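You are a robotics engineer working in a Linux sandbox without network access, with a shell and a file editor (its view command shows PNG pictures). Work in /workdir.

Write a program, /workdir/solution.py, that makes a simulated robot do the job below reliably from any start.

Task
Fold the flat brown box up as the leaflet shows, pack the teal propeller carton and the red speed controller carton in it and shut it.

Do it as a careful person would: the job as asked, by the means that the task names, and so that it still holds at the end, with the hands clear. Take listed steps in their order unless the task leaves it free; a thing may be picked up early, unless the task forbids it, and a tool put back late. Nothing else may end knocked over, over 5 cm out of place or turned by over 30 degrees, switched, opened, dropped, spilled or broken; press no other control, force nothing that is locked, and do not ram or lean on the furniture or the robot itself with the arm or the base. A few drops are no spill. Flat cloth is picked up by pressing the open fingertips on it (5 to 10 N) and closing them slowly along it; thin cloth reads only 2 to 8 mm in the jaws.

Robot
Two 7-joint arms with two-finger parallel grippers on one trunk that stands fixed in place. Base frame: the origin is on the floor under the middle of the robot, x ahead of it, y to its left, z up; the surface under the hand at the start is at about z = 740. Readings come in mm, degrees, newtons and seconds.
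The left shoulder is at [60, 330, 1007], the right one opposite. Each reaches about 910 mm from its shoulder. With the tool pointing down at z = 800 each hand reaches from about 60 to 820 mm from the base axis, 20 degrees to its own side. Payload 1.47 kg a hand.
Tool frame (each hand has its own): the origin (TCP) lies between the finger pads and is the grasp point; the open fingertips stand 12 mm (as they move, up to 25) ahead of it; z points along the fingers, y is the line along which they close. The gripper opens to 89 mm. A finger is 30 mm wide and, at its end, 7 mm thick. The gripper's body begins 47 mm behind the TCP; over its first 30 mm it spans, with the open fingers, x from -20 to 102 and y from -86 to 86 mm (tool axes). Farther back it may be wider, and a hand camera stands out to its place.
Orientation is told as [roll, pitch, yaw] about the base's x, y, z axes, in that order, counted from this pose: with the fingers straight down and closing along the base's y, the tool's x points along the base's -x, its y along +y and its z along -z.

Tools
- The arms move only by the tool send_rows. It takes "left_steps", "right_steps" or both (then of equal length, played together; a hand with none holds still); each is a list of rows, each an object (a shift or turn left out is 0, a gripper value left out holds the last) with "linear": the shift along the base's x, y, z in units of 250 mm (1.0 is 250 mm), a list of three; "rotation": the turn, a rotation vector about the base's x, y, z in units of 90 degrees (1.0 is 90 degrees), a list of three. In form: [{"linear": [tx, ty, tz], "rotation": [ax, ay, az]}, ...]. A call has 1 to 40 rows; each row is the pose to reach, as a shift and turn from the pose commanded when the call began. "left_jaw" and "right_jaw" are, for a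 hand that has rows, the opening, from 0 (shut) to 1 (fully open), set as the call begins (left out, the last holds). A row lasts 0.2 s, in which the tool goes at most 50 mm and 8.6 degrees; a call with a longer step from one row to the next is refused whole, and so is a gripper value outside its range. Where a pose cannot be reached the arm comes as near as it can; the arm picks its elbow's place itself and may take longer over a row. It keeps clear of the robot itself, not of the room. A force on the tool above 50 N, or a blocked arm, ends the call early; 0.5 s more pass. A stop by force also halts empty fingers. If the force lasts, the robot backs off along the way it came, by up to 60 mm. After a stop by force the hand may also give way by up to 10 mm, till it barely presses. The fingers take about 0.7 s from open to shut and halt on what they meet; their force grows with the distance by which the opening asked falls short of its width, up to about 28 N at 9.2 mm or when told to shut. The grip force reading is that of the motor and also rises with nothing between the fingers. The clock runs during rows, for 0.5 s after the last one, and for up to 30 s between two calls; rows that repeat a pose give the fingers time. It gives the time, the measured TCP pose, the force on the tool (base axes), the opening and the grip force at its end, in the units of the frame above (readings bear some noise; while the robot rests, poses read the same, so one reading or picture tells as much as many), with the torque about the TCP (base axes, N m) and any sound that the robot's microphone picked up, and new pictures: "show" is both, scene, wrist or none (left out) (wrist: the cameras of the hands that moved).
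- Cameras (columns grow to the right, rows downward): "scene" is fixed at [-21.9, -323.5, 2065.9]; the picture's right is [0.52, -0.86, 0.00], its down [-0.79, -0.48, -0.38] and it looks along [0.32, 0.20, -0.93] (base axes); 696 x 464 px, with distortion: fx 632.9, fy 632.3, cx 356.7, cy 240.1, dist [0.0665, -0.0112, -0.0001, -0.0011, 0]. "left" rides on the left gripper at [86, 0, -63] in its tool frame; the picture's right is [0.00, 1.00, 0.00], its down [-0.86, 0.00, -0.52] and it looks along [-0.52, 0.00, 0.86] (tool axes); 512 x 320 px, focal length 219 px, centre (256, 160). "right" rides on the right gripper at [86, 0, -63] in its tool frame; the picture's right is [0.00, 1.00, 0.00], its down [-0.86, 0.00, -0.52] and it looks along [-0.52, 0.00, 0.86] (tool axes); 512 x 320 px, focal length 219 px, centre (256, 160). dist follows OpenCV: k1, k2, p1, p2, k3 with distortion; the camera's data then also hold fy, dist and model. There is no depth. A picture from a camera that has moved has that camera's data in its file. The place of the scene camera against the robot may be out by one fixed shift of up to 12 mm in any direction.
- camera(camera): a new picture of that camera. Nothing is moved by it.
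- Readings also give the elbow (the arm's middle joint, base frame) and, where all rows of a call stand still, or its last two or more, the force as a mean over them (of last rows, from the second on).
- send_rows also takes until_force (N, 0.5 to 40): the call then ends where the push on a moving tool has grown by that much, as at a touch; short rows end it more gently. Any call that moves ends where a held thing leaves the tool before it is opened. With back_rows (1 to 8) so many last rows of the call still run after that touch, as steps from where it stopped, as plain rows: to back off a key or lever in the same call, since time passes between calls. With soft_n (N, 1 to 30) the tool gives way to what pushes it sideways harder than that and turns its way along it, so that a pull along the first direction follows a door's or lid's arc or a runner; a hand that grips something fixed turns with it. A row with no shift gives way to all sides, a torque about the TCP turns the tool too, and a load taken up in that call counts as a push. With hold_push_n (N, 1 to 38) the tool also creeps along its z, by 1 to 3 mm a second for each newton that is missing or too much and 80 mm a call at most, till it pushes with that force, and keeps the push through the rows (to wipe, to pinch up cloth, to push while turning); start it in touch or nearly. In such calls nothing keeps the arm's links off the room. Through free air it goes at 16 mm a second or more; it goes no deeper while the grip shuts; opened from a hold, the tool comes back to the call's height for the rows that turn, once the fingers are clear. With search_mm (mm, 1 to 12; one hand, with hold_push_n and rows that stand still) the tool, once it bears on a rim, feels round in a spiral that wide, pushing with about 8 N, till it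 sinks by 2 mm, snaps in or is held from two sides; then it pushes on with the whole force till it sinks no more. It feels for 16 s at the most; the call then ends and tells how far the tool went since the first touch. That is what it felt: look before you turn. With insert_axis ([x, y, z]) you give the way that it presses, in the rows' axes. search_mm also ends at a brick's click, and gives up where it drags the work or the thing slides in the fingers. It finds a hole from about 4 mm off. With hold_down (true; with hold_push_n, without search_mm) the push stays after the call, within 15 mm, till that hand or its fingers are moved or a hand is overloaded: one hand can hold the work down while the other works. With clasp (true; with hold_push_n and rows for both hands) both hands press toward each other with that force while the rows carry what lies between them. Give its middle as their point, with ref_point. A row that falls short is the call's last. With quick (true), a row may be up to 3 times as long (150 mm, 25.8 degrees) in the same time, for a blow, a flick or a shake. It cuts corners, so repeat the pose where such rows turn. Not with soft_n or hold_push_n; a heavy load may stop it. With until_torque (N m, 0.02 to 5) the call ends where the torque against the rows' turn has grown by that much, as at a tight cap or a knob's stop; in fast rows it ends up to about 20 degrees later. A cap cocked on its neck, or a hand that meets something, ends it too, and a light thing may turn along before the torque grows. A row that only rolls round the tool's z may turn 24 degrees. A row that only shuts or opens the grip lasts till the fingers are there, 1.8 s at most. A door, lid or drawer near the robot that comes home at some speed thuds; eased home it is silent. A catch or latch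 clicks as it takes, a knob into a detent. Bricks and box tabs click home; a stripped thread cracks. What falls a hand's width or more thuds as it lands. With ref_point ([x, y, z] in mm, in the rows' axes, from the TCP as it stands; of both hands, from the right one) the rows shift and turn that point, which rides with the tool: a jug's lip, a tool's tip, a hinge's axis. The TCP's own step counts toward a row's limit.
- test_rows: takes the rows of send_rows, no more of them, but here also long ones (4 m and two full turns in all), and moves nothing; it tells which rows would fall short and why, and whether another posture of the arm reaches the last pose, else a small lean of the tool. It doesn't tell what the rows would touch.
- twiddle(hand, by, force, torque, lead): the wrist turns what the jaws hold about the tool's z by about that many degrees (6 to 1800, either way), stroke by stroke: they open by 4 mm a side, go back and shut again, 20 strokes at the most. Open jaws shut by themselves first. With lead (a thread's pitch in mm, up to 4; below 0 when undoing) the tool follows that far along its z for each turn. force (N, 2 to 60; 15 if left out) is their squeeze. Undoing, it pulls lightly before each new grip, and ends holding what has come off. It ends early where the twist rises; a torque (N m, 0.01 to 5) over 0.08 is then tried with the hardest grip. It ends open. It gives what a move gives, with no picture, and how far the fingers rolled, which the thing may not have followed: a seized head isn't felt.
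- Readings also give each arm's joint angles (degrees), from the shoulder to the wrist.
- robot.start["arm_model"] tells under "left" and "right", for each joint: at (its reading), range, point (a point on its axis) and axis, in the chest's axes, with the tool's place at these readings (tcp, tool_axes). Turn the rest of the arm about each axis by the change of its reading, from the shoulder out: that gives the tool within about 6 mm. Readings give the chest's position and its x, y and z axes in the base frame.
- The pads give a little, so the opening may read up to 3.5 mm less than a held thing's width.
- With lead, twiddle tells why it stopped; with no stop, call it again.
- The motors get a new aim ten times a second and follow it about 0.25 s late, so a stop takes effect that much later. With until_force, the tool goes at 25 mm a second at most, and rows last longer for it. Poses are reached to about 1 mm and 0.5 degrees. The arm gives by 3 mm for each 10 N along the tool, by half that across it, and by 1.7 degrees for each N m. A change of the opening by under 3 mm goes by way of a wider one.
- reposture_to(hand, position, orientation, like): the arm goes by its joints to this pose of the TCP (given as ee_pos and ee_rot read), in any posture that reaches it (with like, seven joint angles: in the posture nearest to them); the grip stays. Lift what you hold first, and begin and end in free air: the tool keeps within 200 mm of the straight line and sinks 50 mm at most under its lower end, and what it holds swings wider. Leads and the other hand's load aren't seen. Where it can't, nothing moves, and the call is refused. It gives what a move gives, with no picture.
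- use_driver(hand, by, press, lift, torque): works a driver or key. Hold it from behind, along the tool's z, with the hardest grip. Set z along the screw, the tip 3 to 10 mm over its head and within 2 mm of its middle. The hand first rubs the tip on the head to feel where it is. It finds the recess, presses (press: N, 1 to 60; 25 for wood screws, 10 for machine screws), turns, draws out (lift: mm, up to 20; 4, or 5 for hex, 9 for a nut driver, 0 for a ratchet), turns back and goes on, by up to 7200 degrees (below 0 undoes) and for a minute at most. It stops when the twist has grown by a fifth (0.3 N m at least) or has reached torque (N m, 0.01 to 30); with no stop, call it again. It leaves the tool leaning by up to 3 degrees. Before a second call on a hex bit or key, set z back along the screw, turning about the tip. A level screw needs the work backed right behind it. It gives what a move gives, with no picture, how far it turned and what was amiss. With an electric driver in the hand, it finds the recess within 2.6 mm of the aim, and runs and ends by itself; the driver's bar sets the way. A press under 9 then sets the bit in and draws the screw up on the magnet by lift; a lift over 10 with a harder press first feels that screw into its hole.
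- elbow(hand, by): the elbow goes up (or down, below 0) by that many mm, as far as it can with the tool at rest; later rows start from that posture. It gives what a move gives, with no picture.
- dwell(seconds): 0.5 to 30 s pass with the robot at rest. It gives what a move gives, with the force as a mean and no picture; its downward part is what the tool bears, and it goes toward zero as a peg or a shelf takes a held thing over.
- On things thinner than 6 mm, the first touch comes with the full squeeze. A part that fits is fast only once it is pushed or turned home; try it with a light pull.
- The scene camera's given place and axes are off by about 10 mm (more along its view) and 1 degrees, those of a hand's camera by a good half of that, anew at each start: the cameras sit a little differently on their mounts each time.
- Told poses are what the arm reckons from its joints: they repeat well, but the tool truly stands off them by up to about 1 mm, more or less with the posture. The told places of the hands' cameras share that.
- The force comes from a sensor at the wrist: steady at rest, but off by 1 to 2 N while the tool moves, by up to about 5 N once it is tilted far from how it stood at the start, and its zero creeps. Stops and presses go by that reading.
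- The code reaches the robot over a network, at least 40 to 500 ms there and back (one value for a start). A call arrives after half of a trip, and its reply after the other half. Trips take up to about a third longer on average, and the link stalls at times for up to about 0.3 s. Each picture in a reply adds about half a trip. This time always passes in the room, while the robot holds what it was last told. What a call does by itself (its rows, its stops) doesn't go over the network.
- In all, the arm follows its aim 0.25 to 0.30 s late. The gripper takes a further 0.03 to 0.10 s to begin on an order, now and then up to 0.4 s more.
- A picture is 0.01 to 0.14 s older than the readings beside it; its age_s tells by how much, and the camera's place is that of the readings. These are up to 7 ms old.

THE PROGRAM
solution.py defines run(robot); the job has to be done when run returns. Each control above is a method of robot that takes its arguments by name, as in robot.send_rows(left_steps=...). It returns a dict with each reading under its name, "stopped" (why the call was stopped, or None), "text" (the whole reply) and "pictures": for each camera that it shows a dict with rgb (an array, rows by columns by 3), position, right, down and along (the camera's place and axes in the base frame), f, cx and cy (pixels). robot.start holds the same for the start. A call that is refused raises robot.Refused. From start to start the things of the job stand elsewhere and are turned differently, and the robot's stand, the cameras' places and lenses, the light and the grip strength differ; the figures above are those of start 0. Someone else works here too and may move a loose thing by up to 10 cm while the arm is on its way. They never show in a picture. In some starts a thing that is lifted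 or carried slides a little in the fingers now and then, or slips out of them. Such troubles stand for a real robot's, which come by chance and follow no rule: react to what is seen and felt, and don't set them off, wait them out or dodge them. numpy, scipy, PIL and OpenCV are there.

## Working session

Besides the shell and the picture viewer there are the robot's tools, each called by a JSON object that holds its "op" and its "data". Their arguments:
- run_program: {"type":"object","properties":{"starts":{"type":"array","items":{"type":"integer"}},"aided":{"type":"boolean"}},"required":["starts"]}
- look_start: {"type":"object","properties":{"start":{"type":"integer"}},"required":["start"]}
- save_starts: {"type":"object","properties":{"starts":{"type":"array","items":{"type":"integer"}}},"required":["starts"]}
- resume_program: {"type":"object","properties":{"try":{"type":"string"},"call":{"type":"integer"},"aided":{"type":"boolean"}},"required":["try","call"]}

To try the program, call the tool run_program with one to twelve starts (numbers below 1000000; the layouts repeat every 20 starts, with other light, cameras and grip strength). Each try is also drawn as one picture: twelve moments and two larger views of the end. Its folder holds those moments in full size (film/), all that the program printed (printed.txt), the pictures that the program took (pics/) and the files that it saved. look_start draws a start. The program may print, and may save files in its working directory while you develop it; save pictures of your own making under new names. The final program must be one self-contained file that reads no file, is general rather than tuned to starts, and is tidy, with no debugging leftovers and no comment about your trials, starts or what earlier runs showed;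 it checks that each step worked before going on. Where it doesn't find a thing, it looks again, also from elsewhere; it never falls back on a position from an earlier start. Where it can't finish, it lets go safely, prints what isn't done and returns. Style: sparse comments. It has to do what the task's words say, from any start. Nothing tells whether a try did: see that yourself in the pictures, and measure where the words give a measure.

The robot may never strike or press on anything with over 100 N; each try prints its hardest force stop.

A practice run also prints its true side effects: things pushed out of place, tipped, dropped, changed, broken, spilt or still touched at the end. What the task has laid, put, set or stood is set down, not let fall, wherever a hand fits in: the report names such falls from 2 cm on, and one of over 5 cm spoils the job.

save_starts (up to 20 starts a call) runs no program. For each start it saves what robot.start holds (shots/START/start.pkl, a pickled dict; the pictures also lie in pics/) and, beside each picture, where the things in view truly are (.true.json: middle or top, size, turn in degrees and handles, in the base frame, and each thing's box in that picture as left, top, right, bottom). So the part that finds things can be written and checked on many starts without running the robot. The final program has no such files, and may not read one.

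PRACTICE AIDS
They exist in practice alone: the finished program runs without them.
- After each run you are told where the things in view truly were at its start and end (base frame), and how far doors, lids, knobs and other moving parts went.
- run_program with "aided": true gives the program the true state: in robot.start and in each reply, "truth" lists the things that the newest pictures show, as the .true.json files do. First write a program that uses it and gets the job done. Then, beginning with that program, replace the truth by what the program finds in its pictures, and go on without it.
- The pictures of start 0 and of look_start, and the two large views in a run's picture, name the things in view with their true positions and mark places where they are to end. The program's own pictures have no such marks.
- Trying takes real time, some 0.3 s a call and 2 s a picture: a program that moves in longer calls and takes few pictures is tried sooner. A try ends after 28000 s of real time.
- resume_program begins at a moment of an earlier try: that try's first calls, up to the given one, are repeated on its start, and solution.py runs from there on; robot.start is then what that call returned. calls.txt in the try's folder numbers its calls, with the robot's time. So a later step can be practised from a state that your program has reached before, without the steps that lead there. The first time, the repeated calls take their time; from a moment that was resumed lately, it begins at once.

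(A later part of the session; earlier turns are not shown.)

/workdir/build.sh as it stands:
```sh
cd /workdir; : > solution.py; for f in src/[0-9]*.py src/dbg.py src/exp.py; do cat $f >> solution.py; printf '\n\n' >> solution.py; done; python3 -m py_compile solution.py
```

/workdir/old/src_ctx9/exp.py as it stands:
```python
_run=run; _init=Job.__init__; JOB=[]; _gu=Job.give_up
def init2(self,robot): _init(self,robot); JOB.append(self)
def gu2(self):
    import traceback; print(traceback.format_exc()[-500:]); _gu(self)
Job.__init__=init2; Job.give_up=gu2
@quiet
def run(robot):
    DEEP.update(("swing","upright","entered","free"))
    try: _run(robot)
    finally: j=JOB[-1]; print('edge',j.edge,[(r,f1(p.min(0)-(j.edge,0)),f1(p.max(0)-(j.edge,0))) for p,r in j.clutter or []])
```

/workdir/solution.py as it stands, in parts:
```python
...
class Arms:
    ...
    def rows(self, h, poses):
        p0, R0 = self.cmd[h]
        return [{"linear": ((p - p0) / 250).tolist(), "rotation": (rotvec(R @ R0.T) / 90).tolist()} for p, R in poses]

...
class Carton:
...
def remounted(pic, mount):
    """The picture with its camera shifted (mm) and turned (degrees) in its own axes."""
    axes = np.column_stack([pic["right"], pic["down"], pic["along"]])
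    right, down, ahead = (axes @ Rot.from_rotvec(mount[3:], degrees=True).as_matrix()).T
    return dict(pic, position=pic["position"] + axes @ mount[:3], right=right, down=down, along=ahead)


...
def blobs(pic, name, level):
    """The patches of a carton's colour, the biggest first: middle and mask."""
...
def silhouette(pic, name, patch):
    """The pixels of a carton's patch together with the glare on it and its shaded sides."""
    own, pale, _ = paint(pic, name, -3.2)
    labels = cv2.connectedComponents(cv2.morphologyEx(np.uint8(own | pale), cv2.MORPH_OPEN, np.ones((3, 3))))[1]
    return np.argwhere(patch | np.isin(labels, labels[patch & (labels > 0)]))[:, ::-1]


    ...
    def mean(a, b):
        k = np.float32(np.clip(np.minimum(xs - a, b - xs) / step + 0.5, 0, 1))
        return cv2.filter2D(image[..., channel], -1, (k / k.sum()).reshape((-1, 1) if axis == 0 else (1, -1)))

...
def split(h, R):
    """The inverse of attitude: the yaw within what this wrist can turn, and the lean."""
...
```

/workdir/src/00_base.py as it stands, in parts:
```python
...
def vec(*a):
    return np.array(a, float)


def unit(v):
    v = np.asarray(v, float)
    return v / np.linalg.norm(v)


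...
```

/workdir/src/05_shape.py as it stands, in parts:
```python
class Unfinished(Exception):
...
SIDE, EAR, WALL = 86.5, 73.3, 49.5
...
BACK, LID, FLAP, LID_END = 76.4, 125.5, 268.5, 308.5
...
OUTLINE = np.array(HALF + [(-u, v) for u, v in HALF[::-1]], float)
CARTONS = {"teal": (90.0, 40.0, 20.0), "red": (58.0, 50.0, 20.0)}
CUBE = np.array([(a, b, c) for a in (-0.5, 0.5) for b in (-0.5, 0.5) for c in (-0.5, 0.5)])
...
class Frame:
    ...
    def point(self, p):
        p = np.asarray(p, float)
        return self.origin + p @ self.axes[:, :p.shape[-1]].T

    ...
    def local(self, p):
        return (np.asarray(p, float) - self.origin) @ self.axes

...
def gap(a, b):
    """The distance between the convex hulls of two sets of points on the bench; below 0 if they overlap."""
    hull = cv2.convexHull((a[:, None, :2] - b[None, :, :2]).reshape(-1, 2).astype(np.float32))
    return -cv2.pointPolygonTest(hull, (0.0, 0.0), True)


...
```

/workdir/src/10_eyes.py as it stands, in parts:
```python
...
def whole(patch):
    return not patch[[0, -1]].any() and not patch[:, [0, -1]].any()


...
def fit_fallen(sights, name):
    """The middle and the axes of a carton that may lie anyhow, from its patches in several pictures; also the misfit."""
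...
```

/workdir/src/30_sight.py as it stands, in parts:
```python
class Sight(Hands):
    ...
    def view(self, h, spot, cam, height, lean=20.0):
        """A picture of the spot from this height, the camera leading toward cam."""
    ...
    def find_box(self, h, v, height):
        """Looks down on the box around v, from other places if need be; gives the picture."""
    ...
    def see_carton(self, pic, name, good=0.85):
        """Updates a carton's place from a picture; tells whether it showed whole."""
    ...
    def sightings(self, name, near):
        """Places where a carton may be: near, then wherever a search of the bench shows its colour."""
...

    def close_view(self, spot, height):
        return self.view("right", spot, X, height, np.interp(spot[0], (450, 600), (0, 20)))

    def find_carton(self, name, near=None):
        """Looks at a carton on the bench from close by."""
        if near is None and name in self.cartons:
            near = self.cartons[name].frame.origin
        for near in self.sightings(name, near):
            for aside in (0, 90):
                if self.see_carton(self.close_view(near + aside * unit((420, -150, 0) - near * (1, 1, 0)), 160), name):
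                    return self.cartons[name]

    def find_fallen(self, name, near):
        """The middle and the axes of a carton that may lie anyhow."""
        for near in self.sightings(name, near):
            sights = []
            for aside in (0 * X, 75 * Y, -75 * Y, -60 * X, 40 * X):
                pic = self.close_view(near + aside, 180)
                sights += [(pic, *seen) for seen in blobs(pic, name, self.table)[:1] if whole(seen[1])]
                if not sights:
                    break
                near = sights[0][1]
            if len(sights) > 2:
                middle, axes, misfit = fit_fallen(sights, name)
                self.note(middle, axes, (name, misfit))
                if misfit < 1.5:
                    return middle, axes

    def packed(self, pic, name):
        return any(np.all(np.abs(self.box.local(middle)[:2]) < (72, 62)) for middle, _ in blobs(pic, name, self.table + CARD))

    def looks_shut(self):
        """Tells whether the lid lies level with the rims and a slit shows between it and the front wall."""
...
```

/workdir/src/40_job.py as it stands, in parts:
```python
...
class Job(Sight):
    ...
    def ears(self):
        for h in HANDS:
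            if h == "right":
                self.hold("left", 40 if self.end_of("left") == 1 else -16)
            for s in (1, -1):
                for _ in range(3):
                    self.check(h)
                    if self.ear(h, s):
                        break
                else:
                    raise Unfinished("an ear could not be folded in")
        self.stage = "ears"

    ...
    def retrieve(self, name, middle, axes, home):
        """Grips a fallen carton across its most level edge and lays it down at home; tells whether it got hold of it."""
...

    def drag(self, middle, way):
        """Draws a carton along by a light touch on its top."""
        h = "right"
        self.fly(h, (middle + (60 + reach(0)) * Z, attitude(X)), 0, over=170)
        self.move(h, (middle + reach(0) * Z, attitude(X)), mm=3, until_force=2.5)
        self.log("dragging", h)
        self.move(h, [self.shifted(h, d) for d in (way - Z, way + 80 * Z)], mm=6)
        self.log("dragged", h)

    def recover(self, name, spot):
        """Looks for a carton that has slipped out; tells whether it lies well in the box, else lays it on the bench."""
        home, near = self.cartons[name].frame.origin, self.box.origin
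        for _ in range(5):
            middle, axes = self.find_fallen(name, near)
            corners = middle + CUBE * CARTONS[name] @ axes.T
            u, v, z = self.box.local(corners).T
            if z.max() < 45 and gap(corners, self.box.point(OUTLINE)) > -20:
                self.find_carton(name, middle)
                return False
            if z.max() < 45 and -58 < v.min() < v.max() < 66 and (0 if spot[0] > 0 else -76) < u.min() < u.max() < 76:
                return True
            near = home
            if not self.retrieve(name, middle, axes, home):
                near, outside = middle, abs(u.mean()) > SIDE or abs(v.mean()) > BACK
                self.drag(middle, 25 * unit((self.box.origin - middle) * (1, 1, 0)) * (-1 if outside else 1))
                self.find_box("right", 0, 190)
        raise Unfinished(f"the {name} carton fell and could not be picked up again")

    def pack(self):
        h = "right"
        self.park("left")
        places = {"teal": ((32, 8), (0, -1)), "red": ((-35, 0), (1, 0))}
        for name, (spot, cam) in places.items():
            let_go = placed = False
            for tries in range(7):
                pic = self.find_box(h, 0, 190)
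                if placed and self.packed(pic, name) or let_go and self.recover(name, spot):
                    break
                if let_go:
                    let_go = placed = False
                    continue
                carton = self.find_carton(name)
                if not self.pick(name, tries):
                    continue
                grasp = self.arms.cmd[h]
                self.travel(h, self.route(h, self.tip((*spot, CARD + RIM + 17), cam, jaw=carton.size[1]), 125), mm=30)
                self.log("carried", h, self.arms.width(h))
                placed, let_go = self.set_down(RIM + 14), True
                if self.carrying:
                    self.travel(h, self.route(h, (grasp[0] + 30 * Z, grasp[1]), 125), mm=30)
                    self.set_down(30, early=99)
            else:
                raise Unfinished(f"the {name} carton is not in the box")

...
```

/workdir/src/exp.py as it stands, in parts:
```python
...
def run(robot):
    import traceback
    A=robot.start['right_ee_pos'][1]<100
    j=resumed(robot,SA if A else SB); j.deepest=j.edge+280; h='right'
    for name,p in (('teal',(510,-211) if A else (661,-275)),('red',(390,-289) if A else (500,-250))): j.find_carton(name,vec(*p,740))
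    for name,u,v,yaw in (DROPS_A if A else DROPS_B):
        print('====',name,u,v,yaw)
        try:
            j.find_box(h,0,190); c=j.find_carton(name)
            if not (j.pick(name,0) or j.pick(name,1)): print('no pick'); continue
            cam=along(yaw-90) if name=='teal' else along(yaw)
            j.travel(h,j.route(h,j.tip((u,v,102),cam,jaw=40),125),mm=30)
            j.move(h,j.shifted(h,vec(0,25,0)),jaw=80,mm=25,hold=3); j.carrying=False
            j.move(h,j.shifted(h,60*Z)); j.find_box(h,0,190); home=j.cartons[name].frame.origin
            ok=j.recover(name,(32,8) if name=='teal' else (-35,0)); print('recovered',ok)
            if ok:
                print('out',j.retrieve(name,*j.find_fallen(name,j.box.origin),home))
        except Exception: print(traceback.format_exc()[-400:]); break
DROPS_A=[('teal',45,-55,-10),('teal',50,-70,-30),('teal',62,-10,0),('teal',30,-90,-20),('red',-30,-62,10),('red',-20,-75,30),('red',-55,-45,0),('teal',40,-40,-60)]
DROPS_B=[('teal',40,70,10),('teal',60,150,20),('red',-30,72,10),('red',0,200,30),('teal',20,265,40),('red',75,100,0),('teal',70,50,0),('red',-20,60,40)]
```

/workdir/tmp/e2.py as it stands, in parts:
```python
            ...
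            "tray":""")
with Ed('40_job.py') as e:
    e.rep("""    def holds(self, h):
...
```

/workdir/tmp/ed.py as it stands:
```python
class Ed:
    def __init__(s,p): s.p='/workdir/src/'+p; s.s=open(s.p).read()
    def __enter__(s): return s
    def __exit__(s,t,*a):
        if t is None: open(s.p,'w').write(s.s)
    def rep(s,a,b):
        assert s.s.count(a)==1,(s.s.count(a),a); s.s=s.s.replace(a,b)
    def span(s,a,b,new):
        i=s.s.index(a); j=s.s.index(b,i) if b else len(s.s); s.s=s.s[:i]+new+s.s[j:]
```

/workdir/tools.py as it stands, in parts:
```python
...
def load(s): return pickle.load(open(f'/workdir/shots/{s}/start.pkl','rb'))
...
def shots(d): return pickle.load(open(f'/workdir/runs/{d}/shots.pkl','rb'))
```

{"op": "resume_program", "data": {"try": "074_start84", "call": 367, "aided": true}}

```text
start 84: the program ran to its end; ended at 1144 s after 440 calls; force stops 1, the hardest at 50 N; side effects: box props was dropped, not set down; teal propeller carton was let fall 9 cm into its place; picture: runs/075_start84/film.png
truly, at the start (base frame, mm): flat brown box middle [411.0, 163.0, 741.0], turned 7.0 degrees; teal propeller carton middle [511.0, -212.0, 750.0], turned -48.0 degrees; flat brown box inside top [411.0, 165.0, 743.0], turned 7.0 degrees; red speed controller carton middle [391.0, -289.0, 750.0], turned 107.0 degrees; flat brown box right side middle [522.0, 176.0, 741.0], turned to 0.0 degrees (shut 90.0, open 0.0); flat brown box right back ear middle [510.0, 276.0, 741.0], turned to 0.0 degrees (shut 90.0, open 0.0); flat brown box back wall middle [400.0, 264.0, 741.0], turned to -0.0 degrees (shut 90.0, open 0.0); flat brown box right front ear middle [533.0, 74.0, 741.0], turned to -0.0 degrees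 (shut 90.0, open 0.0); flat brown box front wall middle [423.0, 63.0, 741.0], turned to -0.0 degrees (shut 90.0, open 0.0); flat brown box wall top middle [426.0, 35.0, 741.0], turned to -0.0 degrees (shut 90.0, open 0.0); flat brown box left side middle [301.0, 150.0, 741.0], turned to 0.0 degrees (shut 90.0, open 0.0); flat brown box right lid wing middle [488.0, 374.0, 741.0], turned to 0.0 degrees (shut 90.0, open 0.0); flat brown box lid middle [389.0, 359.0, 741.0], turned to 0.0 degrees (shut 90.0, open 0.0); flat brown box left back ear middle [289.0, 251.0, 741.0], turned to 0.0 degrees (shut 90.0, open 0.0); flat brown box inner wall middle [429.0, 8.0, 741.0], turned to -0.0 degrees (shut 90.0, open 0.0); flat brown box left front ear middle [313.0, 49.0, 741.0], turned to -0.0 degrees (shut 90.0, open 0.0)
truly, at the end (base frame, mm): flat brown box middle [357.0, 28.0, 741.0], turned 3.0 degrees; teal propeller carton middle [416.0, 19.0, 753.0], turned -87.0 degrees; flat brown box inside top [357.0, 29.0, 743.0], turned 3.0 degrees; red speed controller carton middle [391.0, -289.0, 750.0], turned 107.0 degrees; flat brown box wall top middle [360.0, -46.0, 791.0], turned to 78.9 degrees (shut 90.0, open 0.0); flat brown box right front ear middle [417.0, -43.0, 765.0], turned to 89.6 degrees (shut 90.0, open 0.0); flat brown box inner wall middle [360.0, -42.0, 768.0], turned to 100.1 degrees (shut 90.0, open 0.0); flat brown box front wall middle [360.0, -49.0, 766.0], turned to 89.5 degrees (shut 90.0, open 0.0); flat brown box right side middle [442.0, 32.0, 766.0], turned to 91.5 degrees (shut 90.0, open 0.0); flat brown box right back ear middle [411.0, 102.0, 765.0], turned to 92.8 degrees (shut 90.0, open 0.0); flat brown box left side middle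 [270.0, 23.0, 766.0], turned to 88.7 degrees (shut 90.0, open 0.0); flat brown box lid flap middle [344.0, 295.0, 799.0], turned to 71.5 degrees (shut 90.0, open 0.0); flat brown box left back ear middle [294.0, 96.0, 767.0], turned to 93.5 degrees (shut 90.0, open 0.0); flat brown box back wall middle [352.0, 128.0, 747.0], turned to 12.2 degrees (shut 90.0, open 0.0); flat brown box right lid wing middle [428.0, 226.0, 784.0], turned to 92.3 degrees (shut 90.0, open 0.0); flat brown box lid middle [347.0, 222.0, 766.0], turned to -1.1 degrees (shut 90.0, open 0.0)
truly, parts that move: flat brown box right side turns from 90 (shut) to 0 (open) degrees: 0 at the start, -0.1 to 160.4 on the way, 91.5 at the end; flat brown box right back ear turns from 90 (shut) to 0 (open) degrees: 0 at the start, -76.2 to 172.1 on the way, 92.8 at the end; flat brown box back wall turns from 90 (shut) to 0 (open) degrees: -0 at the start, -0 to 86.6 on the way, 12.2 at the end; flat brown box right front ear turns from 90 (shut) to 0 (open) degrees: -0 at the start, -76.3 to 172.1 on the way, 89.6 at the end; flat brown box front wall turns from 90 (shut) to 0 (open) degrees: -0 at the start, -0.2 to 91.7 on the way, 89.5 at the end; flat brown box wall top turns from 90 (shut) to 0 (open) degrees: -0 at the start, -0 to 80.7 on the way, 78.9 at the end; flat brown box left side turns from 90 (shut) to 0 (open) degrees: 0 at the start, -0.6 to 160 on the way, 88.7 at the end; flat brown box right lid wing turns from 90 (shut) to 0 (open) degrees: 0 at the start, 0 to 172 on the way, 92.3 at the end
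```

```bash
cd /workdir && d=$(ls -d runs/* | tail -1) && grep -v '^   see\|repost\|gripped' $d/log.txt | cut -c1-150
```

```text
==== teal 45 -55 -10
fallen 10 teal [53.5 -37.3 38.6] tilt 39 top 77 mis 0.88 err [-2.2 0.9 -1.4] 38 77.0 -102.0
693s regrip r 1 41.0  [59.4 -37.2 49.9] F [1.6 1.0 4.8] sL=89 ebL=94 bw=11 box [-4.7 0.2] 0 
702s down r 40.3 1.2 stopped [151.5 -228.3 17.3] F [0.0 -0.1 -0.8]  box [-5.7 0.2] 0 
fallen 15 teal [150.6 -218.4 8.7] tilt 9 top 22 mis 0.57 err [-1.0 1.8 -1.3] 0 20.0 -95.0
recovered False
==== teal 50 -70 -30
fallen 25 teal [49.8 -62.9 62.3] tilt 3 top 75 mis 0.81 err [-0.9 1.4 -0.7] 4 76.0 60.0
813s regrip r 1 39.6  [50.0 -62.4 54.6] F [-0.3 -0.0 0.1]  box [-0.4 -1.2] 0 
821s down r 39.6 11.1 stopped [158.2 -219.4 3.6] F [-0.8 0.1 0.7]  box [-0.4 -1.2] 0 
822s down r 39.6 10.2 stopped [158.8 -219.1 2.7] F [-0.9 0.5 0.9]  box [-0.4 -1.2] 0 
fallen 30 teal [157.4 -218.2 8.4] tilt 5 top 22 mis 0.63 err [-1.0 1.2 -1.6] 0 20.0 60.0
recovered False
==== teal 62 -10 0
  ! 895s run ['heard: thud'] 
fallen 40 teal [56.8 -11.6 20.9] tilt 49 top 47 mis 1.38 err [-4.9 0.9 7.9] 0 23.0 -91.0
928s regrip r 1 0.0  [62.7 -9.1 49.8] F [1.0 0.2 6.3] sR=91 box [-19.5 -3.8] 0 
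944s dragging r stopped [57.8 -11.3 22.7] F [-0.2 -0.0 0.3]  box [-9.4 -6.6] 3 
948s dragged r  [33.1 -6.5 103.4] F [-0.4 -0.1 -0.5]  box [-11.5 -5.6] 2 
fallen 46 teal [52.6 -12.0 17.2] tilt 53 top 41 mis 1.59 err [-7.5 0.4 4.2] 0 23.0 -89.0
fallen 52 teal [52.2 -11.8 16.5] tilt 51 top 39 mis 1.32 err [-7.9 0.7 3.5] 0 23.0 -89.0
recovered True
fallen 57 teal [55.6 -11.7 21.6] tilt 50 top 47 mis 1.58 err [-4.6 0.8 8.6] 0 23.0 -89.0
fallen 63 teal [52.3 -11.7 16.3] tilt 51 top 40 mis 1.32 err [-7.9 0.7 3.3] 0 23.0 -89.0
1052s regrip r 1 0.0  [56.1 -11.7 46.0] F [-0.4 0.1 -0.4]  box [5.4 -2.2] 0 
out False
==== teal 30 -90 -20
ine 1656, in run
    j.find_box(h,0,190); c=j.find_carton(name)
                           ~~~~~~~~~~~~~^^^^^^
  File "solution.py", line 871, in find_carton
    for near in self.sightings(name, near):
                ~~~~~~~~~~~~~~^^^^^^^^^^^^
  File "solution.py", line 862, in sightings
    raise Unfinished(f"the {name} carton was not found")
<run_path>.Unfinished: the teal carton was not found

{}{'view': -346, 'pick': -370, 'retrieve': -367, 'set_down': -380, 'overview': -391}
```

```bash
cd /workdir && cat > tmp/t15.py <<'EOF'
import sys,pickle,glob,time; sys.path.insert(0,'/workdir')
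from solution import *
from PIL import Image
S=pickle.load(open(sorted(glob.glob('runs/*'))[-1]+'/shots.pkl','rb')); rows=[]
for a in sys.argv[1:]:
    name,k=a.split(':'); k=int(k); row=[]
    for i in range(k-4,k+1):
        pic=remounted(S[i]['pic'],S[i]['mount']); im=cv2.resize(pic['rgb'],None,fx=2,fy=2,interpolation=cv2.INTER_CUBIC); b=blobs(pic,name,740); c=(512,320)
        if b:
            px=silhouette(pic,name,b[0][1]); cv2.polylines(im,[cv2.convexHull(np.int32(px))*2+1],True,(255,255,0),1); c=np.int32(px.mean(0)*2)
        im=np.pad(im,((160,160),(160,160),(0,0))); row.append(im[c[1]:c[1]+320,c[0]:c[0]+320])
    rows.append(np.hstack(row))
Image.fromarray(np.vstack(rows)).save('tmp/v.png')
EOF
python3 tmp/t15.py teal:10 teal:40
```

```text
(no output)
```

View /workdir/tmp/v.png

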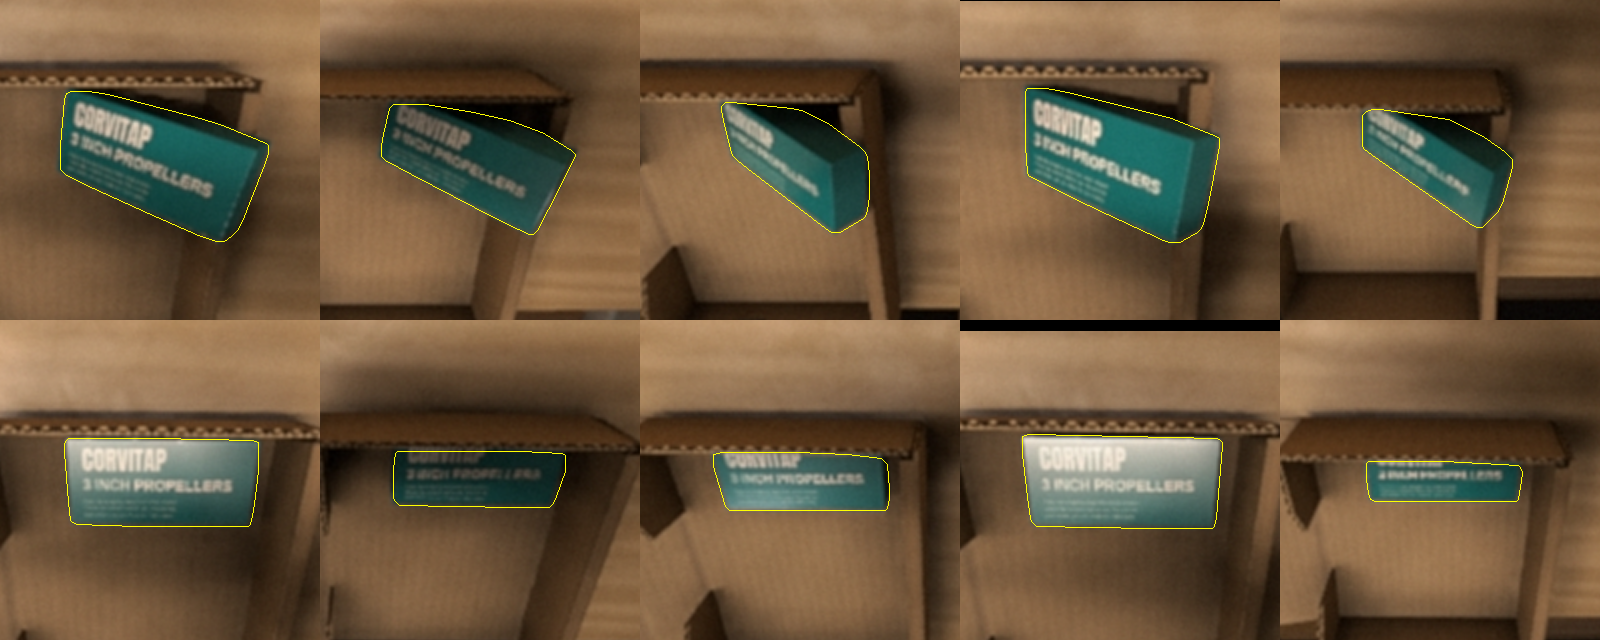

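```bash
cd /workdir && python3 - <<'EOF'
import sys; sys.path.insert(0,'/workdir/tmp')
from ed import Ed
s=open('/workdir/src/30_sight.py').read()
a=s.index('    def close_view('); b=s.index('    def packed(')
s=s[:a]+'''    def find_carton(self, name, near=None):
        """Looks at a carton on the bench from close by."""
        if near is None and name in self.cartons:
            near = self.cartons[name].frame.origin
        for near in self.sightings(name, near):
            inward, lean = unit((420, -150, 0) - near * (1, 1, 0)), np.interp(near[0], (450, 600), (0, 20))
            if any(self.see_carton(self.view("right", near + d * inward, X, 160, lean), name) for d in (0, 90)):
                return self.cartons[name]

    def find_fallen(self, name, near):
        """The middle and the axes of a carton that may lie anyhow; one in the box is seen from between its walls."""
        for near in self.sightings(name, near):
            sights = []
            for aside in (0 * X, 60 * Y, 65 * X, -60 * Y, -35 * X):
                pic = self.view("right", (self.box.origin if self.inside(near) else near) + aside, X, 180)
                sights += [(pic, *seen) for seen in blobs(pic, name, self.table)[:1] if whole(seen[1])]
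                if not sights:
                    break
                near = sights[-1][1]
            if len(sights) > 2:
                middle, axes, misfit = fit_fallen(sights, name)
                self.note(middle, axes, (name, misfit))
                if misfit < 2:
                    return middle, axes

    def inside(self, point, margin=0.0):
        return np.all(np.abs(self.box.local(point)[:2]) < vec(SIDE, BACK) - margin)

'''+s[b:]
s=s.replace("any(np.all(np.abs(self.box.local(middle)[:2]) < (72, 62)) for middle","any(self.inside(middle, 14) for middle")
open('/workdir/src/30_sight.py','w').write(s)
with Ed('40_job.py') as e:
    e.rep("for d in (way - Z, way + 80 * Z)], mm=6)","for d in (-2 * Z, way - 2 * Z, way + 80 * Z)], mm=6)")
    e.rep('''                near, outside = middle, abs(u.mean()) > SIDE or abs(v.mean()) > BACK
                self.drag(middle, 25 * unit((self.box.origin - middle) * (1, 1, 0)) * (-1 if outside else 1))
''','''                near = middle
                self.drag(middle, unit((self.box.origin - middle) * (1, 1, 0)) * (25 if self.inside(middle) else -25))
''')
with Ed('exp.py') as e:
    e.rep("DROPS_A=[('teal',45,-55,-10),('teal',50,-70,-30),('teal',62,-10,0),","DROPS_A=[('teal',62,-10,0),")
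    e.rep("""                print('out',j.retrieve(name,*j.find_fallen(name,j.box.origin),home))""","""                for _ in range(3):
                    m,a=j.find_fallen(name,j.box.origin)
                    if j.retrieve(name,m,a,home): break
                    j.drag(m,25*unit((j.box.origin-m)*(1,1,0))); j.find_box(h,0,190)""")
EOF
bash build.sh && echo built
```

```text
built
```

{"op": "resume_program", "data": {"try": "074_start84", "call": 367, "aided": true}}

```text
start 84: the program ran to its end; ended at 925 s after 196 calls; force stops 0; side effects: box props was dropped, not set down; teal propeller carton was let fall 10 cm into its place; picture: runs/076_start84/film.png
truly, at the start (base frame, mm): flat brown box middle [411.0, 163.0, 741.0], turned 7.0 degrees; teal propeller carton middle [511.0, -212.0, 750.0], turned -48.0 degrees; flat brown box inside top [411.0, 165.0, 743.0], turned 7.0 degrees; red speed controller carton middle [391.0, -289.0, 750.0], turned 107.0 degrees; flat brown box right side middle [522.0, 176.0, 741.0], turned to 0.0 degrees (shut 90.0, open 0.0); flat brown box right back ear middle [510.0, 276.0, 741.0], turned to 0.0 degrees (shut 90.0, open 0.0); flat brown box back wall middle [400.0, 264.0, 741.0], turned to -0.0 degrees (shut 90.0, open 0.0); flat brown box right front ear middle [533.0, 74.0, 741.0], turned to -0.0 degrees (shut 90.0, open 0.0); flat brown box front wall middle [423.0, 63.0, 741.0], turned to -0.0 degrees (shut 90.0, open 0.0); flat brown box wall top middle [426.0, 35.0, 741.0], turned to -0.0 degrees (shut 90.0, open 0.0); flat brown box left side middle [301.0, 150.0, 741.0], turned to 0.0 degrees (shut 90.0, open 0.0); flat brown box right lid wing middle [488.0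, 374.0, 741.0], turned to 0.0 degrees (shut 90.0, open 0.0); flat brown box lid middle [389.0, 359.0, 741.0], turned to 0.0 degrees (shut 90.0, open 0.0); flat brown box left back ear middle [289.0, 251.0, 741.0], turned to 0.0 degrees (shut 90.0, open 0.0); flat brown box inner wall middle [429.0, 8.0, 741.0], turned to -0.0 degrees (shut 90.0, open 0.0); flat brown box left front ear middle [313.0, 49.0, 741.0], turned to -0.0 degrees (shut 90.0, open 0.0)
truly, at the end (base frame, mm): flat brown box middle [293.0, 40.0, 741.0], turned -3.0 degrees; teal propeller carton middle [358.0, 38.0, 753.0], turned -93.0 degrees; flat brown box inside top [293.0, 42.0, 743.0], turned -3.0 degrees; red speed controller carton middle [391.0, -289.0, 750.0], turned 107.0 degrees; flat brown box wall top middle [288.0, -33.0, 791.0], turned to 78.7 degrees (shut 90.0, open 0.0); flat brown box left side middle [206.0, 45.0, 766.0], turned to 88.7 degrees (shut 90.0, open 0.0); flat brown box inner wall middle [288.0, -29.0, 768.0], turned to 100.3 degrees (shut 90.0, open 0.0); flat brown box left back ear middle [237.0, 115.0, 767.0], turned to 93.5 degrees (shut 90.0, open 0.0); flat brown box front wall middle [288.0, -36.0, 766.0], turned to 89.5 degrees (shut 90.0, open 0.0); flat brown box right back ear middle [356.0, 108.0, 766.0], turned to 92.8 degrees (shut 90.0, open 0.0); flat brown box right side middle [379.0, 35.0, 766.0], turned to 89.8 degrees (shut 90.0, open 0.0); flat brown box back wall middle [299.0, 141.0, 747.0], turned to 13.1 degrees (shut 90.0, open 0.0); flat brown box lid flap middle [309.0, 306.0, 802.0], turned to 71.5 degrees (shut 90.0, open 0.0); flat brown box left lid wing middle [223.0, 238.0, 786.0], turned to 92.9 degrees (shut 90.0, open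 0.0); flat brown box lid middle [304.0, 234.0, 767.0], turned to -1.3 degrees (shut 90.0, open 0.0); flat brown box right lid wing middle [385.0, 229.0, 786.0], turned to 92.3 degrees (shut 90.0, open 0.0)
truly, parts that move: flat brown box right side turns from 90 (shut) to 0 (open) degrees: 0 at the start, 0 to 89.8 on the way, 89.8 at the end; flat brown box right back ear turns from 90 (shut) to 0 (open) degrees: 0 at the start, 0 to 92.8 on the way, 92.8 at the end; flat brown box back wall turns from 90 (shut) to 0 (open) degrees: -0 at the start, -0 to 13.1 on the way, 13.1 at the end; flat brown box right front ear turns from 90 (shut) to 0 (open) degrees: -0 at the start, -0 to 89.6 on the way, 89.6 at the end; flat brown box front wall turns from 90 (shut) to 0 (open) degrees: -0 at the start, -0 to 89.5 on the way, 89.5 at the end; flat brown box wall top turns from 90 (shut) to 0 (open) degrees: -0 at the start, -0 to 78.9 on the way, 78.7 at the end; flat brown box left side turns from 90 (shut) to 0 (open) degrees: 0 at the start, 0 to 88.7 on the way, 88.7 at the end; flat brown box right lid wing turns from 90 (shut) to 0 (open) degrees: 0 at the start, 0 to 92.4 on the way, 92.3 at the end
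```

```bash
cd /workdir && d=$(ls -d runs/* | tail -1) && grep -v '^   see\|repost\|gripped' $d/log.txt | cut -c1-130
```

```text
==== teal 62 -10 0
  ! 660s run ['heard: thud'] 
fallen 10 teal [63.6 2.0 12.9] tilt 7 top 27 mis 0.47 err [0.3 1.3 -0.1] 0 23.0 -90.0
697s regrip r 1 42.1  [63.9 1.9 5.4] F [-0.6 -0.2 2.2] ebL=94 bw=10 box [-3.7 -0.9] -1 
709s dragging r stopped [63.7 1.9 22.8] F [-0.1 0.6 0.3]  box [-2.7 -0.9] -1 
714s dragged r  [38.7 0.8 102.9] F [-0.3 0.2 -0.2]  box [-10.7 0.1] -1 
fallen 16 teal [63.0 1.9 13.1] tilt 7 top 27 mis 0.45 err [0.2 1.4 0.1] 0 23.0 -91.0
748s regrip r 1 42.1  [63.4 1.9 5.1] F [-0.3 0.2 -0.3]  box [-3.2 -0.6] 0 
760s dragging r stopped [63.5 1.2 22.9] F [-0.4 0.1 0.5]  box [-3.2 -0.6] 0 
765s dragged r  [37.6 0.5 102.9] F [-0.3 -0.0 -0.2] bw=12 box [-14.2 0.2] 0 
fallen 22 teal [63.9 2.1 13.2] tilt 6 top 27 mis 0.39 err [0.4 1.7 0.2] 0 23.0 -91.0
800s regrip r 1 42.1  [64.2 1.3 6.1] F [-0.6 -0.4 2.3]  box [-3.4 -0.7] 0 
813s dragging r stopped [64.7 1.5 23.0] F [-0.3 0.4 0.1]  box [-2.4 -0.6] 0 
817s dragged r  [38.8 0.9 103.3] F [-0.5 0.1 -0.1]  box [-14.5 -0.0] 0 
fallen 28 teal [65.3 1.7 12.3] tilt 10 top 27 mis 0.44 err [0.9 1.1 -0.7] 0 23.0 -92.0
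851s regrip r 1 42.1  [65.7 0.8 4.8] F [-0.5 -0.3 -0.2]  box [-1.5 -1.6] 1 
864s dragging r stopped [65.1 1.3 22.8] F [-0.7 -0.2 0.4]  box [-1.5 -1.6] 1 
868s dragged r  [40.7 0.4 103.1] F [-0.3 -0.0 -0.3]  box [-13.5 -1.2] 0 
fallen 34 teal [64.9 1.9 13.2] tilt 10 top 28 mis 0.55 err [0.7 1.3 0.2] 0 23.0 -93.0
904s regrip r 1 42.1  [65.3 1.8 5.3] F [-0.7 -0.2 -0.6]  box [-1.7 -1.3] 0 
916s dragging r stopped [65.2 1.7 22.9] F [-0.4 -0.3 0.5]  box [-1.7 -1.3] 0 
921s dragged r  [39.6 1.0 103.5] F [-0.4 -0.0 -0.2]  box [-21.7 -1.5] 0 
Traceback (most recent call last):
  File "solution.py", line 1662, in run
    ok=j.recover(name,(32,8) if name=='teal' else (-35,0)); print('recovered',ok)
  File "solution.py", line 1445, in recover
    raise Unfinished(f"the {name} carton fell and could not be picked up again")
<run_path>.Unfinished: the teal carton fell and could not be picked up again

{}{'view': -353, 'pick': -350}
```

```bash
cd /workdir && python3 - <<'EOF'
import sys; sys.path.insert(0,'/workdir/tmp')
from ed import Ed
s=open('/workdir/src/40_job.py').read()
a=s.index('    def drag('); b=s.index('    def pack(')
s=s[:a]+'''    def recover(self, name, spot):
        """Looks for a carton that has slipped out; tells whether it lies well in the box, else lays it on the bench."""
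        home, near = self.cartons[name].frame.origin, self.box.origin
        for tries in range(4):
            middle, axes = self.find_fallen(name, near)
            corners = middle + CUBE * CARTONS[name] @ axes.T
            u, v, z = self.box.local(corners).T
            if z.max() < 45 and gap(corners, self.box.point(OUTLINE)) > -20:
                self.find_carton(name, middle)
                return False
            off_walls = -58 < v.min() < v.max() < 66 and (0 if spot[0] > 0 else -76) < u.min() < u.max() < 76
            if z.max() < 45 and (off_walls or tries == 3 and self.inside(middle)):
                return True
            near = home if self.retrieve(name, middle, axes, home) else middle
            self.find_box("right", 0, 190)
        raise Unfinished(f"the {name} carton fell and could not be picked up again")

'''+s[b:]
open('/workdir/src/40_job.py','w').write(s)
with Ed('exp.py') as e:
    e.rep("DROPS_A=[('teal',62,-10,0),","DROPS_A=[('teal',10,-65,0),")
    e.rep("j.drag(m,25*unit((j.box.origin-m)*(1,1,0))); ","")
EOF
bash build.sh && echo built
```

```text
built
```

{"op": "resume_program", "data": {"try": "074_start84", "call": 367, "aided": true}}

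```text
start 84: the program ran to its end; ended at 1632 s after 807 calls; force stops 0; side effects: box board was dropped, not set down; red speed controller carton was let fall 10 cm into its place; picture: runs/077_start84/film.png
truly, at the start (base frame, mm): flat brown box middle [411.0, 163.0, 741.0], turned 7.0 degrees; teal propeller carton middle [511.0, -212.0, 750.0], turned -48.0 degrees; flat brown box inside top [411.0, 165.0, 743.0], turned 7.0 degrees; red speed controller carton middle [391.0, -289.0, 750.0], turned 107.0 degrees; flat brown box right side middle [522.0, 176.0, 741.0], turned to 0.0 degrees (shut 90.0, open 0.0); flat brown box right back ear middle [510.0, 276.0, 741.0], turned to 0.0 degrees (shut 90.0, open 0.0); flat brown box back wall middle [400.0, 264.0, 741.0], turned to -0.0 degrees (shut 90.0, open 0.0); flat brown box right front ear middle [533.0, 74.0, 741.0], turned to -0.0 degrees (shut 90.0, open 0.0); flat brown box front wall middle [423.0, 63.0, 741.0], turned to -0.0 degrees (shut 90.0, open 0.0); flat brown box wall top middle [426.0, 35.0, 741.0], turned to -0.0 degrees (shut 90.0, open 0.0); flat brown box left side middle [301.0, 150.0, 741.0], turned to 0.0 degrees (shut 90.0, open 0.0); flat brown box right lid wing middle [488.0, 374.0, 741.0], turned to 0.0 degrees (shut 90.0, open 0.0); flat brown box lid middle [389.0, 359.0, 741.0], turned to 0.0 degrees (shut 90.0, open 0.0); flat brown box left back ear middle [289.0, 251.0, 741.0], turned to 0.0 degrees (shut 90.0, open 0.0); flat brown box inner wall middle [429.0, 8.0, 741.0], turned to -0.0 degrees (shut 90.0, open 0.0); flat brown box left front ear middle [313.0, 49.0, 741.0], turned to -0.0 degrees (shut 90.0, open 0.0)
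truly, at the end (base frame, mm): flat brown box middle [389.0, 190.0, 741.0], turned -4.0 degrees; teal propeller carton middle [504.0, -213.0, 750.0], turned -146.0 degrees; flat brown box inside top [390.0, 192.0, 743.0], turned -4.0 degrees; red speed controller carton middle [331.0, 156.0, 753.0], turned 176.0 degrees; flat brown box lid flap middle [409.0, 457.0, 800.0], turned to 71.4 degrees (shut 90.0, open 0.0); flat brown box right lid wing middle [484.0, 378.0, 785.0], turned to 92.2 degrees (shut 90.0, open 0.0); flat brown box lid middle [403.0, 385.0, 766.0], turned to -1.3 degrees (shut 90.0, open 0.0); flat brown box left lid wing middle [323.0, 390.0, 785.0], turned to 92.9 degrees (shut 90.0, open 0.0); flat brown box back wall middle [397.0, 291.0, 747.0], turned to 12.5 degrees (shut 90.0, open 0.0); flat brown box right back ear middle [454.0, 258.0, 767.0], turned to 92.6 degrees (shut 90.0, open 0.0); flat brown box left back ear middle [336.0, 266.0, 766.0], turned to 93.3 degrees (shut 90.0, open 0.0); flat brown box right side middle [476.0, 184.0, 766.0], turned to 88.7 degrees (shut 90.0, open 0.0); flat brown box left side middle [303.0, 197.0, 766.0], turned to 90.0 degrees (shut 90.0, open 0.0); box leaflet middle [758.0, -14.0, 873.0], turned -74.0 degrees; flat brown box wall top middle [384.0, 117.0, 791.0], turned to 77.5 degrees (shut 90.0, open 0.0); landing pad middle [716.0, 520.0, 741.0], its own corners [[558.0, 687.0, 741.0], [555.0, 360.0, 741.0], [885.0, 362.0, 741.0], [775.0, 543.0, 741.0]], 88% lying open
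truly, parts that move: flat brown box right side turns from 90 (shut) to 0 (open) degrees: 0 at the start, 0 to 88.8 on the way, 88.7 at the end; flat brown box right back ear turns from 90 (shut) to 0 (open) degrees: 0 at the start, 0 to 92.8 on the way, 92.6 at the end; flat brown box back wall turns from 90 (shut) to 0 (open) degrees: -0 at the start, -0 to 12.5 on the way, 12.5 at the end; flat brown box right front ear turns from 90 (shut) to 0 (open) degrees: -0 at the start, -0 to 89.6 on the way, 89.6 at the end; flat brown box front wall turns from 90 (shut) to 0 (open) degrees: -0 at the start, -0 to 90.6 on the way, 89.6 at the end; flat brown box wall top turns from 90 (shut) to 0 (open) degrees: -0 at the start, -0 to 78.9 on the way, 77.5 at the end; flat brown box left side turns from 90 (shut) to 0 (open) degrees: 0 at the start, 0 to 91.6 on the way, 90 at the end; flat brown box right lid wing turns from 90 (shut) to 0 (open) degrees: 0 at the start, 0 to 92.4 on the way, 92.2 at the end
```

{"op": "resume_program", "data": {"try": "072_start47", "call": 445, "aided": true}}

```text
start 47: the program ran to its end; ended at 1953 s after 1087 calls; force stops 0; side effects: box board was dropped, not set down; pressed on wallx- with the arm or base; red speed controller carton was let fall 11 cm into its place; picture: runs/078_start47/film.png
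truly, at the start (base frame, mm): flat brown box middle [454.0, 142.0, 741.0], turned -152.0 degrees; teal propeller carton middle [604.0, -225.0, 750.0], turned -118.0 degrees; flat brown box inside top [455.0, 141.0, 743.0], turned -152.0 degrees; red speed controller carton middle [378.0, -196.0, 750.0], turned 174.0 degrees; flat brown box front wall middle [406.0, 232.0, 741.0], turned to -0.0 degrees (shut 90.0, open 0.0); flat brown box wall top middle [393.0, 256.0, 741.0], turned to -0.0 degrees (shut 90.0, open 0.0); flat brown box right side middle [356.0, 90.0, 741.0], turned to 0.0 degrees (shut 90.0, open 0.0); flat brown box inner wall middle [380.0, 280.0, 741.0], turned to 0.0 degrees (shut 90.0, open 0.0); flat brown box right front ear middle [308.0, 180.0, 741.0], turned to -0.0 degrees (shut 90.0, open 0.0); flat brown box left side middle [552.0, 195.0, 741.0], turned to 0.0 degrees (shut 90.0, open 0.0); flat brown box left front ear middle [504.0, 285.0, 741.0], turned to -0.0 degrees (shut 90.0, open 0.0); flat brown box back wall middle [502.0, 53.0, 741.0], turned to -0.0 degrees (shut 90.0, open 0.0); flat brown box right lid wing middle [460.0, -82.0, 741.0], turned to 0.0 degrees (shut 90.0, open 0.0); flat brown box right back ear middle [404.0, 1.0, 741.0], turned to 0.0 degrees (shut 90.0, open 0.0); flat brown box left back ear middle [600.0, 106.0, 741.0], turned to 0.0 degrees (shut 90.0, open 0.0); flat brown box lid flap middle [591.0, -112.0, 741.0], turned to 0.0 degrees (shut 90.0, open 0.0)
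truly, at the end (base frame, mm): flat brown box middle [469.0, 192.0, 741.0], turned -180.0 degrees; teal propeller carton middle [664.0, -277.0, 750.0], turned -92.0 degrees; flat brown box inside top [469.0, 191.0, 743.0], turned -180.0 degrees; red speed controller carton middle [406.0, -219.0, 750.0], turned 139.0 degrees; flat brown box lid flap middle [470.0, -79.0, 803.0], turned to 53.7 degrees (shut 90.0, open 0.0); flat brown box wall top middle [469.0, 266.0, 791.0], turned to 78.2 degrees (shut 90.0, open 0.0); flat brown box front wall middle [469.0, 269.0, 766.0], turned to 89.6 degrees (shut 90.0, open 0.0); flat brown box right lid wing middle [387.0, -1.0, 787.0], turned to 89.0 degrees (shut 90.0, open 0.0); flat brown box right front ear middle [412.0, 266.0, 765.0], turned to 89.6 degrees (shut 90.0, open 0.0); flat brown box inner wall middle [469.0, 262.0, 768.0], turned to 100.8 degrees (shut 90.0, open 0.0); flat brown box left front ear middle [527.0, 266.0, 767.0], turned to 89.6 degrees (shut 90.0, open 0.0); flat brown box lid middle [470.0, -2.0, 769.0], turned to -0.8 degrees (shut 90.0, open 0.0); flat brown box left lid wing middle [557.0, -1.0, 787.0], turned to 73.1 degrees (shut 90.0, open 0.0); flat brown box right side middle [383.0, 192.0, 766.0], turned to 91.5 degrees (shut 90.0, open 0.0); flat brown box left side middle [556.0, 193.0, 766.0], turned to 88.7 degrees (shut 90.0, open 0.0); flat brown box back wall middle [469.0, 92.0, 747.0], turned to 13.4 degrees (shut 90.0, open 0.0)
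truly, parts that move: flat brown box front wall turns from 90 (shut) to 0 (open) degrees: -0 at the start, -0.2 to 91.7 on the way, 89.6 at the end; flat brown box wall top turns from 90 (shut) to 0 (open) degrees: -0 at the start, -0 to 80.8 on the way, 78.2 at the end; flat brown box right side turns from 90 (shut) to 0 (open) degrees: 0 at the start, -0.1 to 160.4 on the way, 91.5 at the end; flat brown box inner wall turns from 90 (shut) to 0 (open) degrees: 0 at the start, 0 to 123.6 on the way, 100.8 at the end; flat brown box right front ear turns from 90 (shut) to 0 (open) degrees: -0 at the start, -76.2 to 172 on the way, 89.6 at the end; flat brown box left side turns from 90 (shut) to 0 (open) degrees: 0 at the start, 0 to 159.9 on the way, 88.7 at the end; flat brown box left front ear turns from 90 (shut) to 0 (open) degrees: -0 at the start, -74.2 to 172 on the way, 89.6 at the end; flat brown box back wall turns from 90 (shut) to 0 (open) degrees: -0 at the start, -0 to 87 on the way, 13.4 at the end
```

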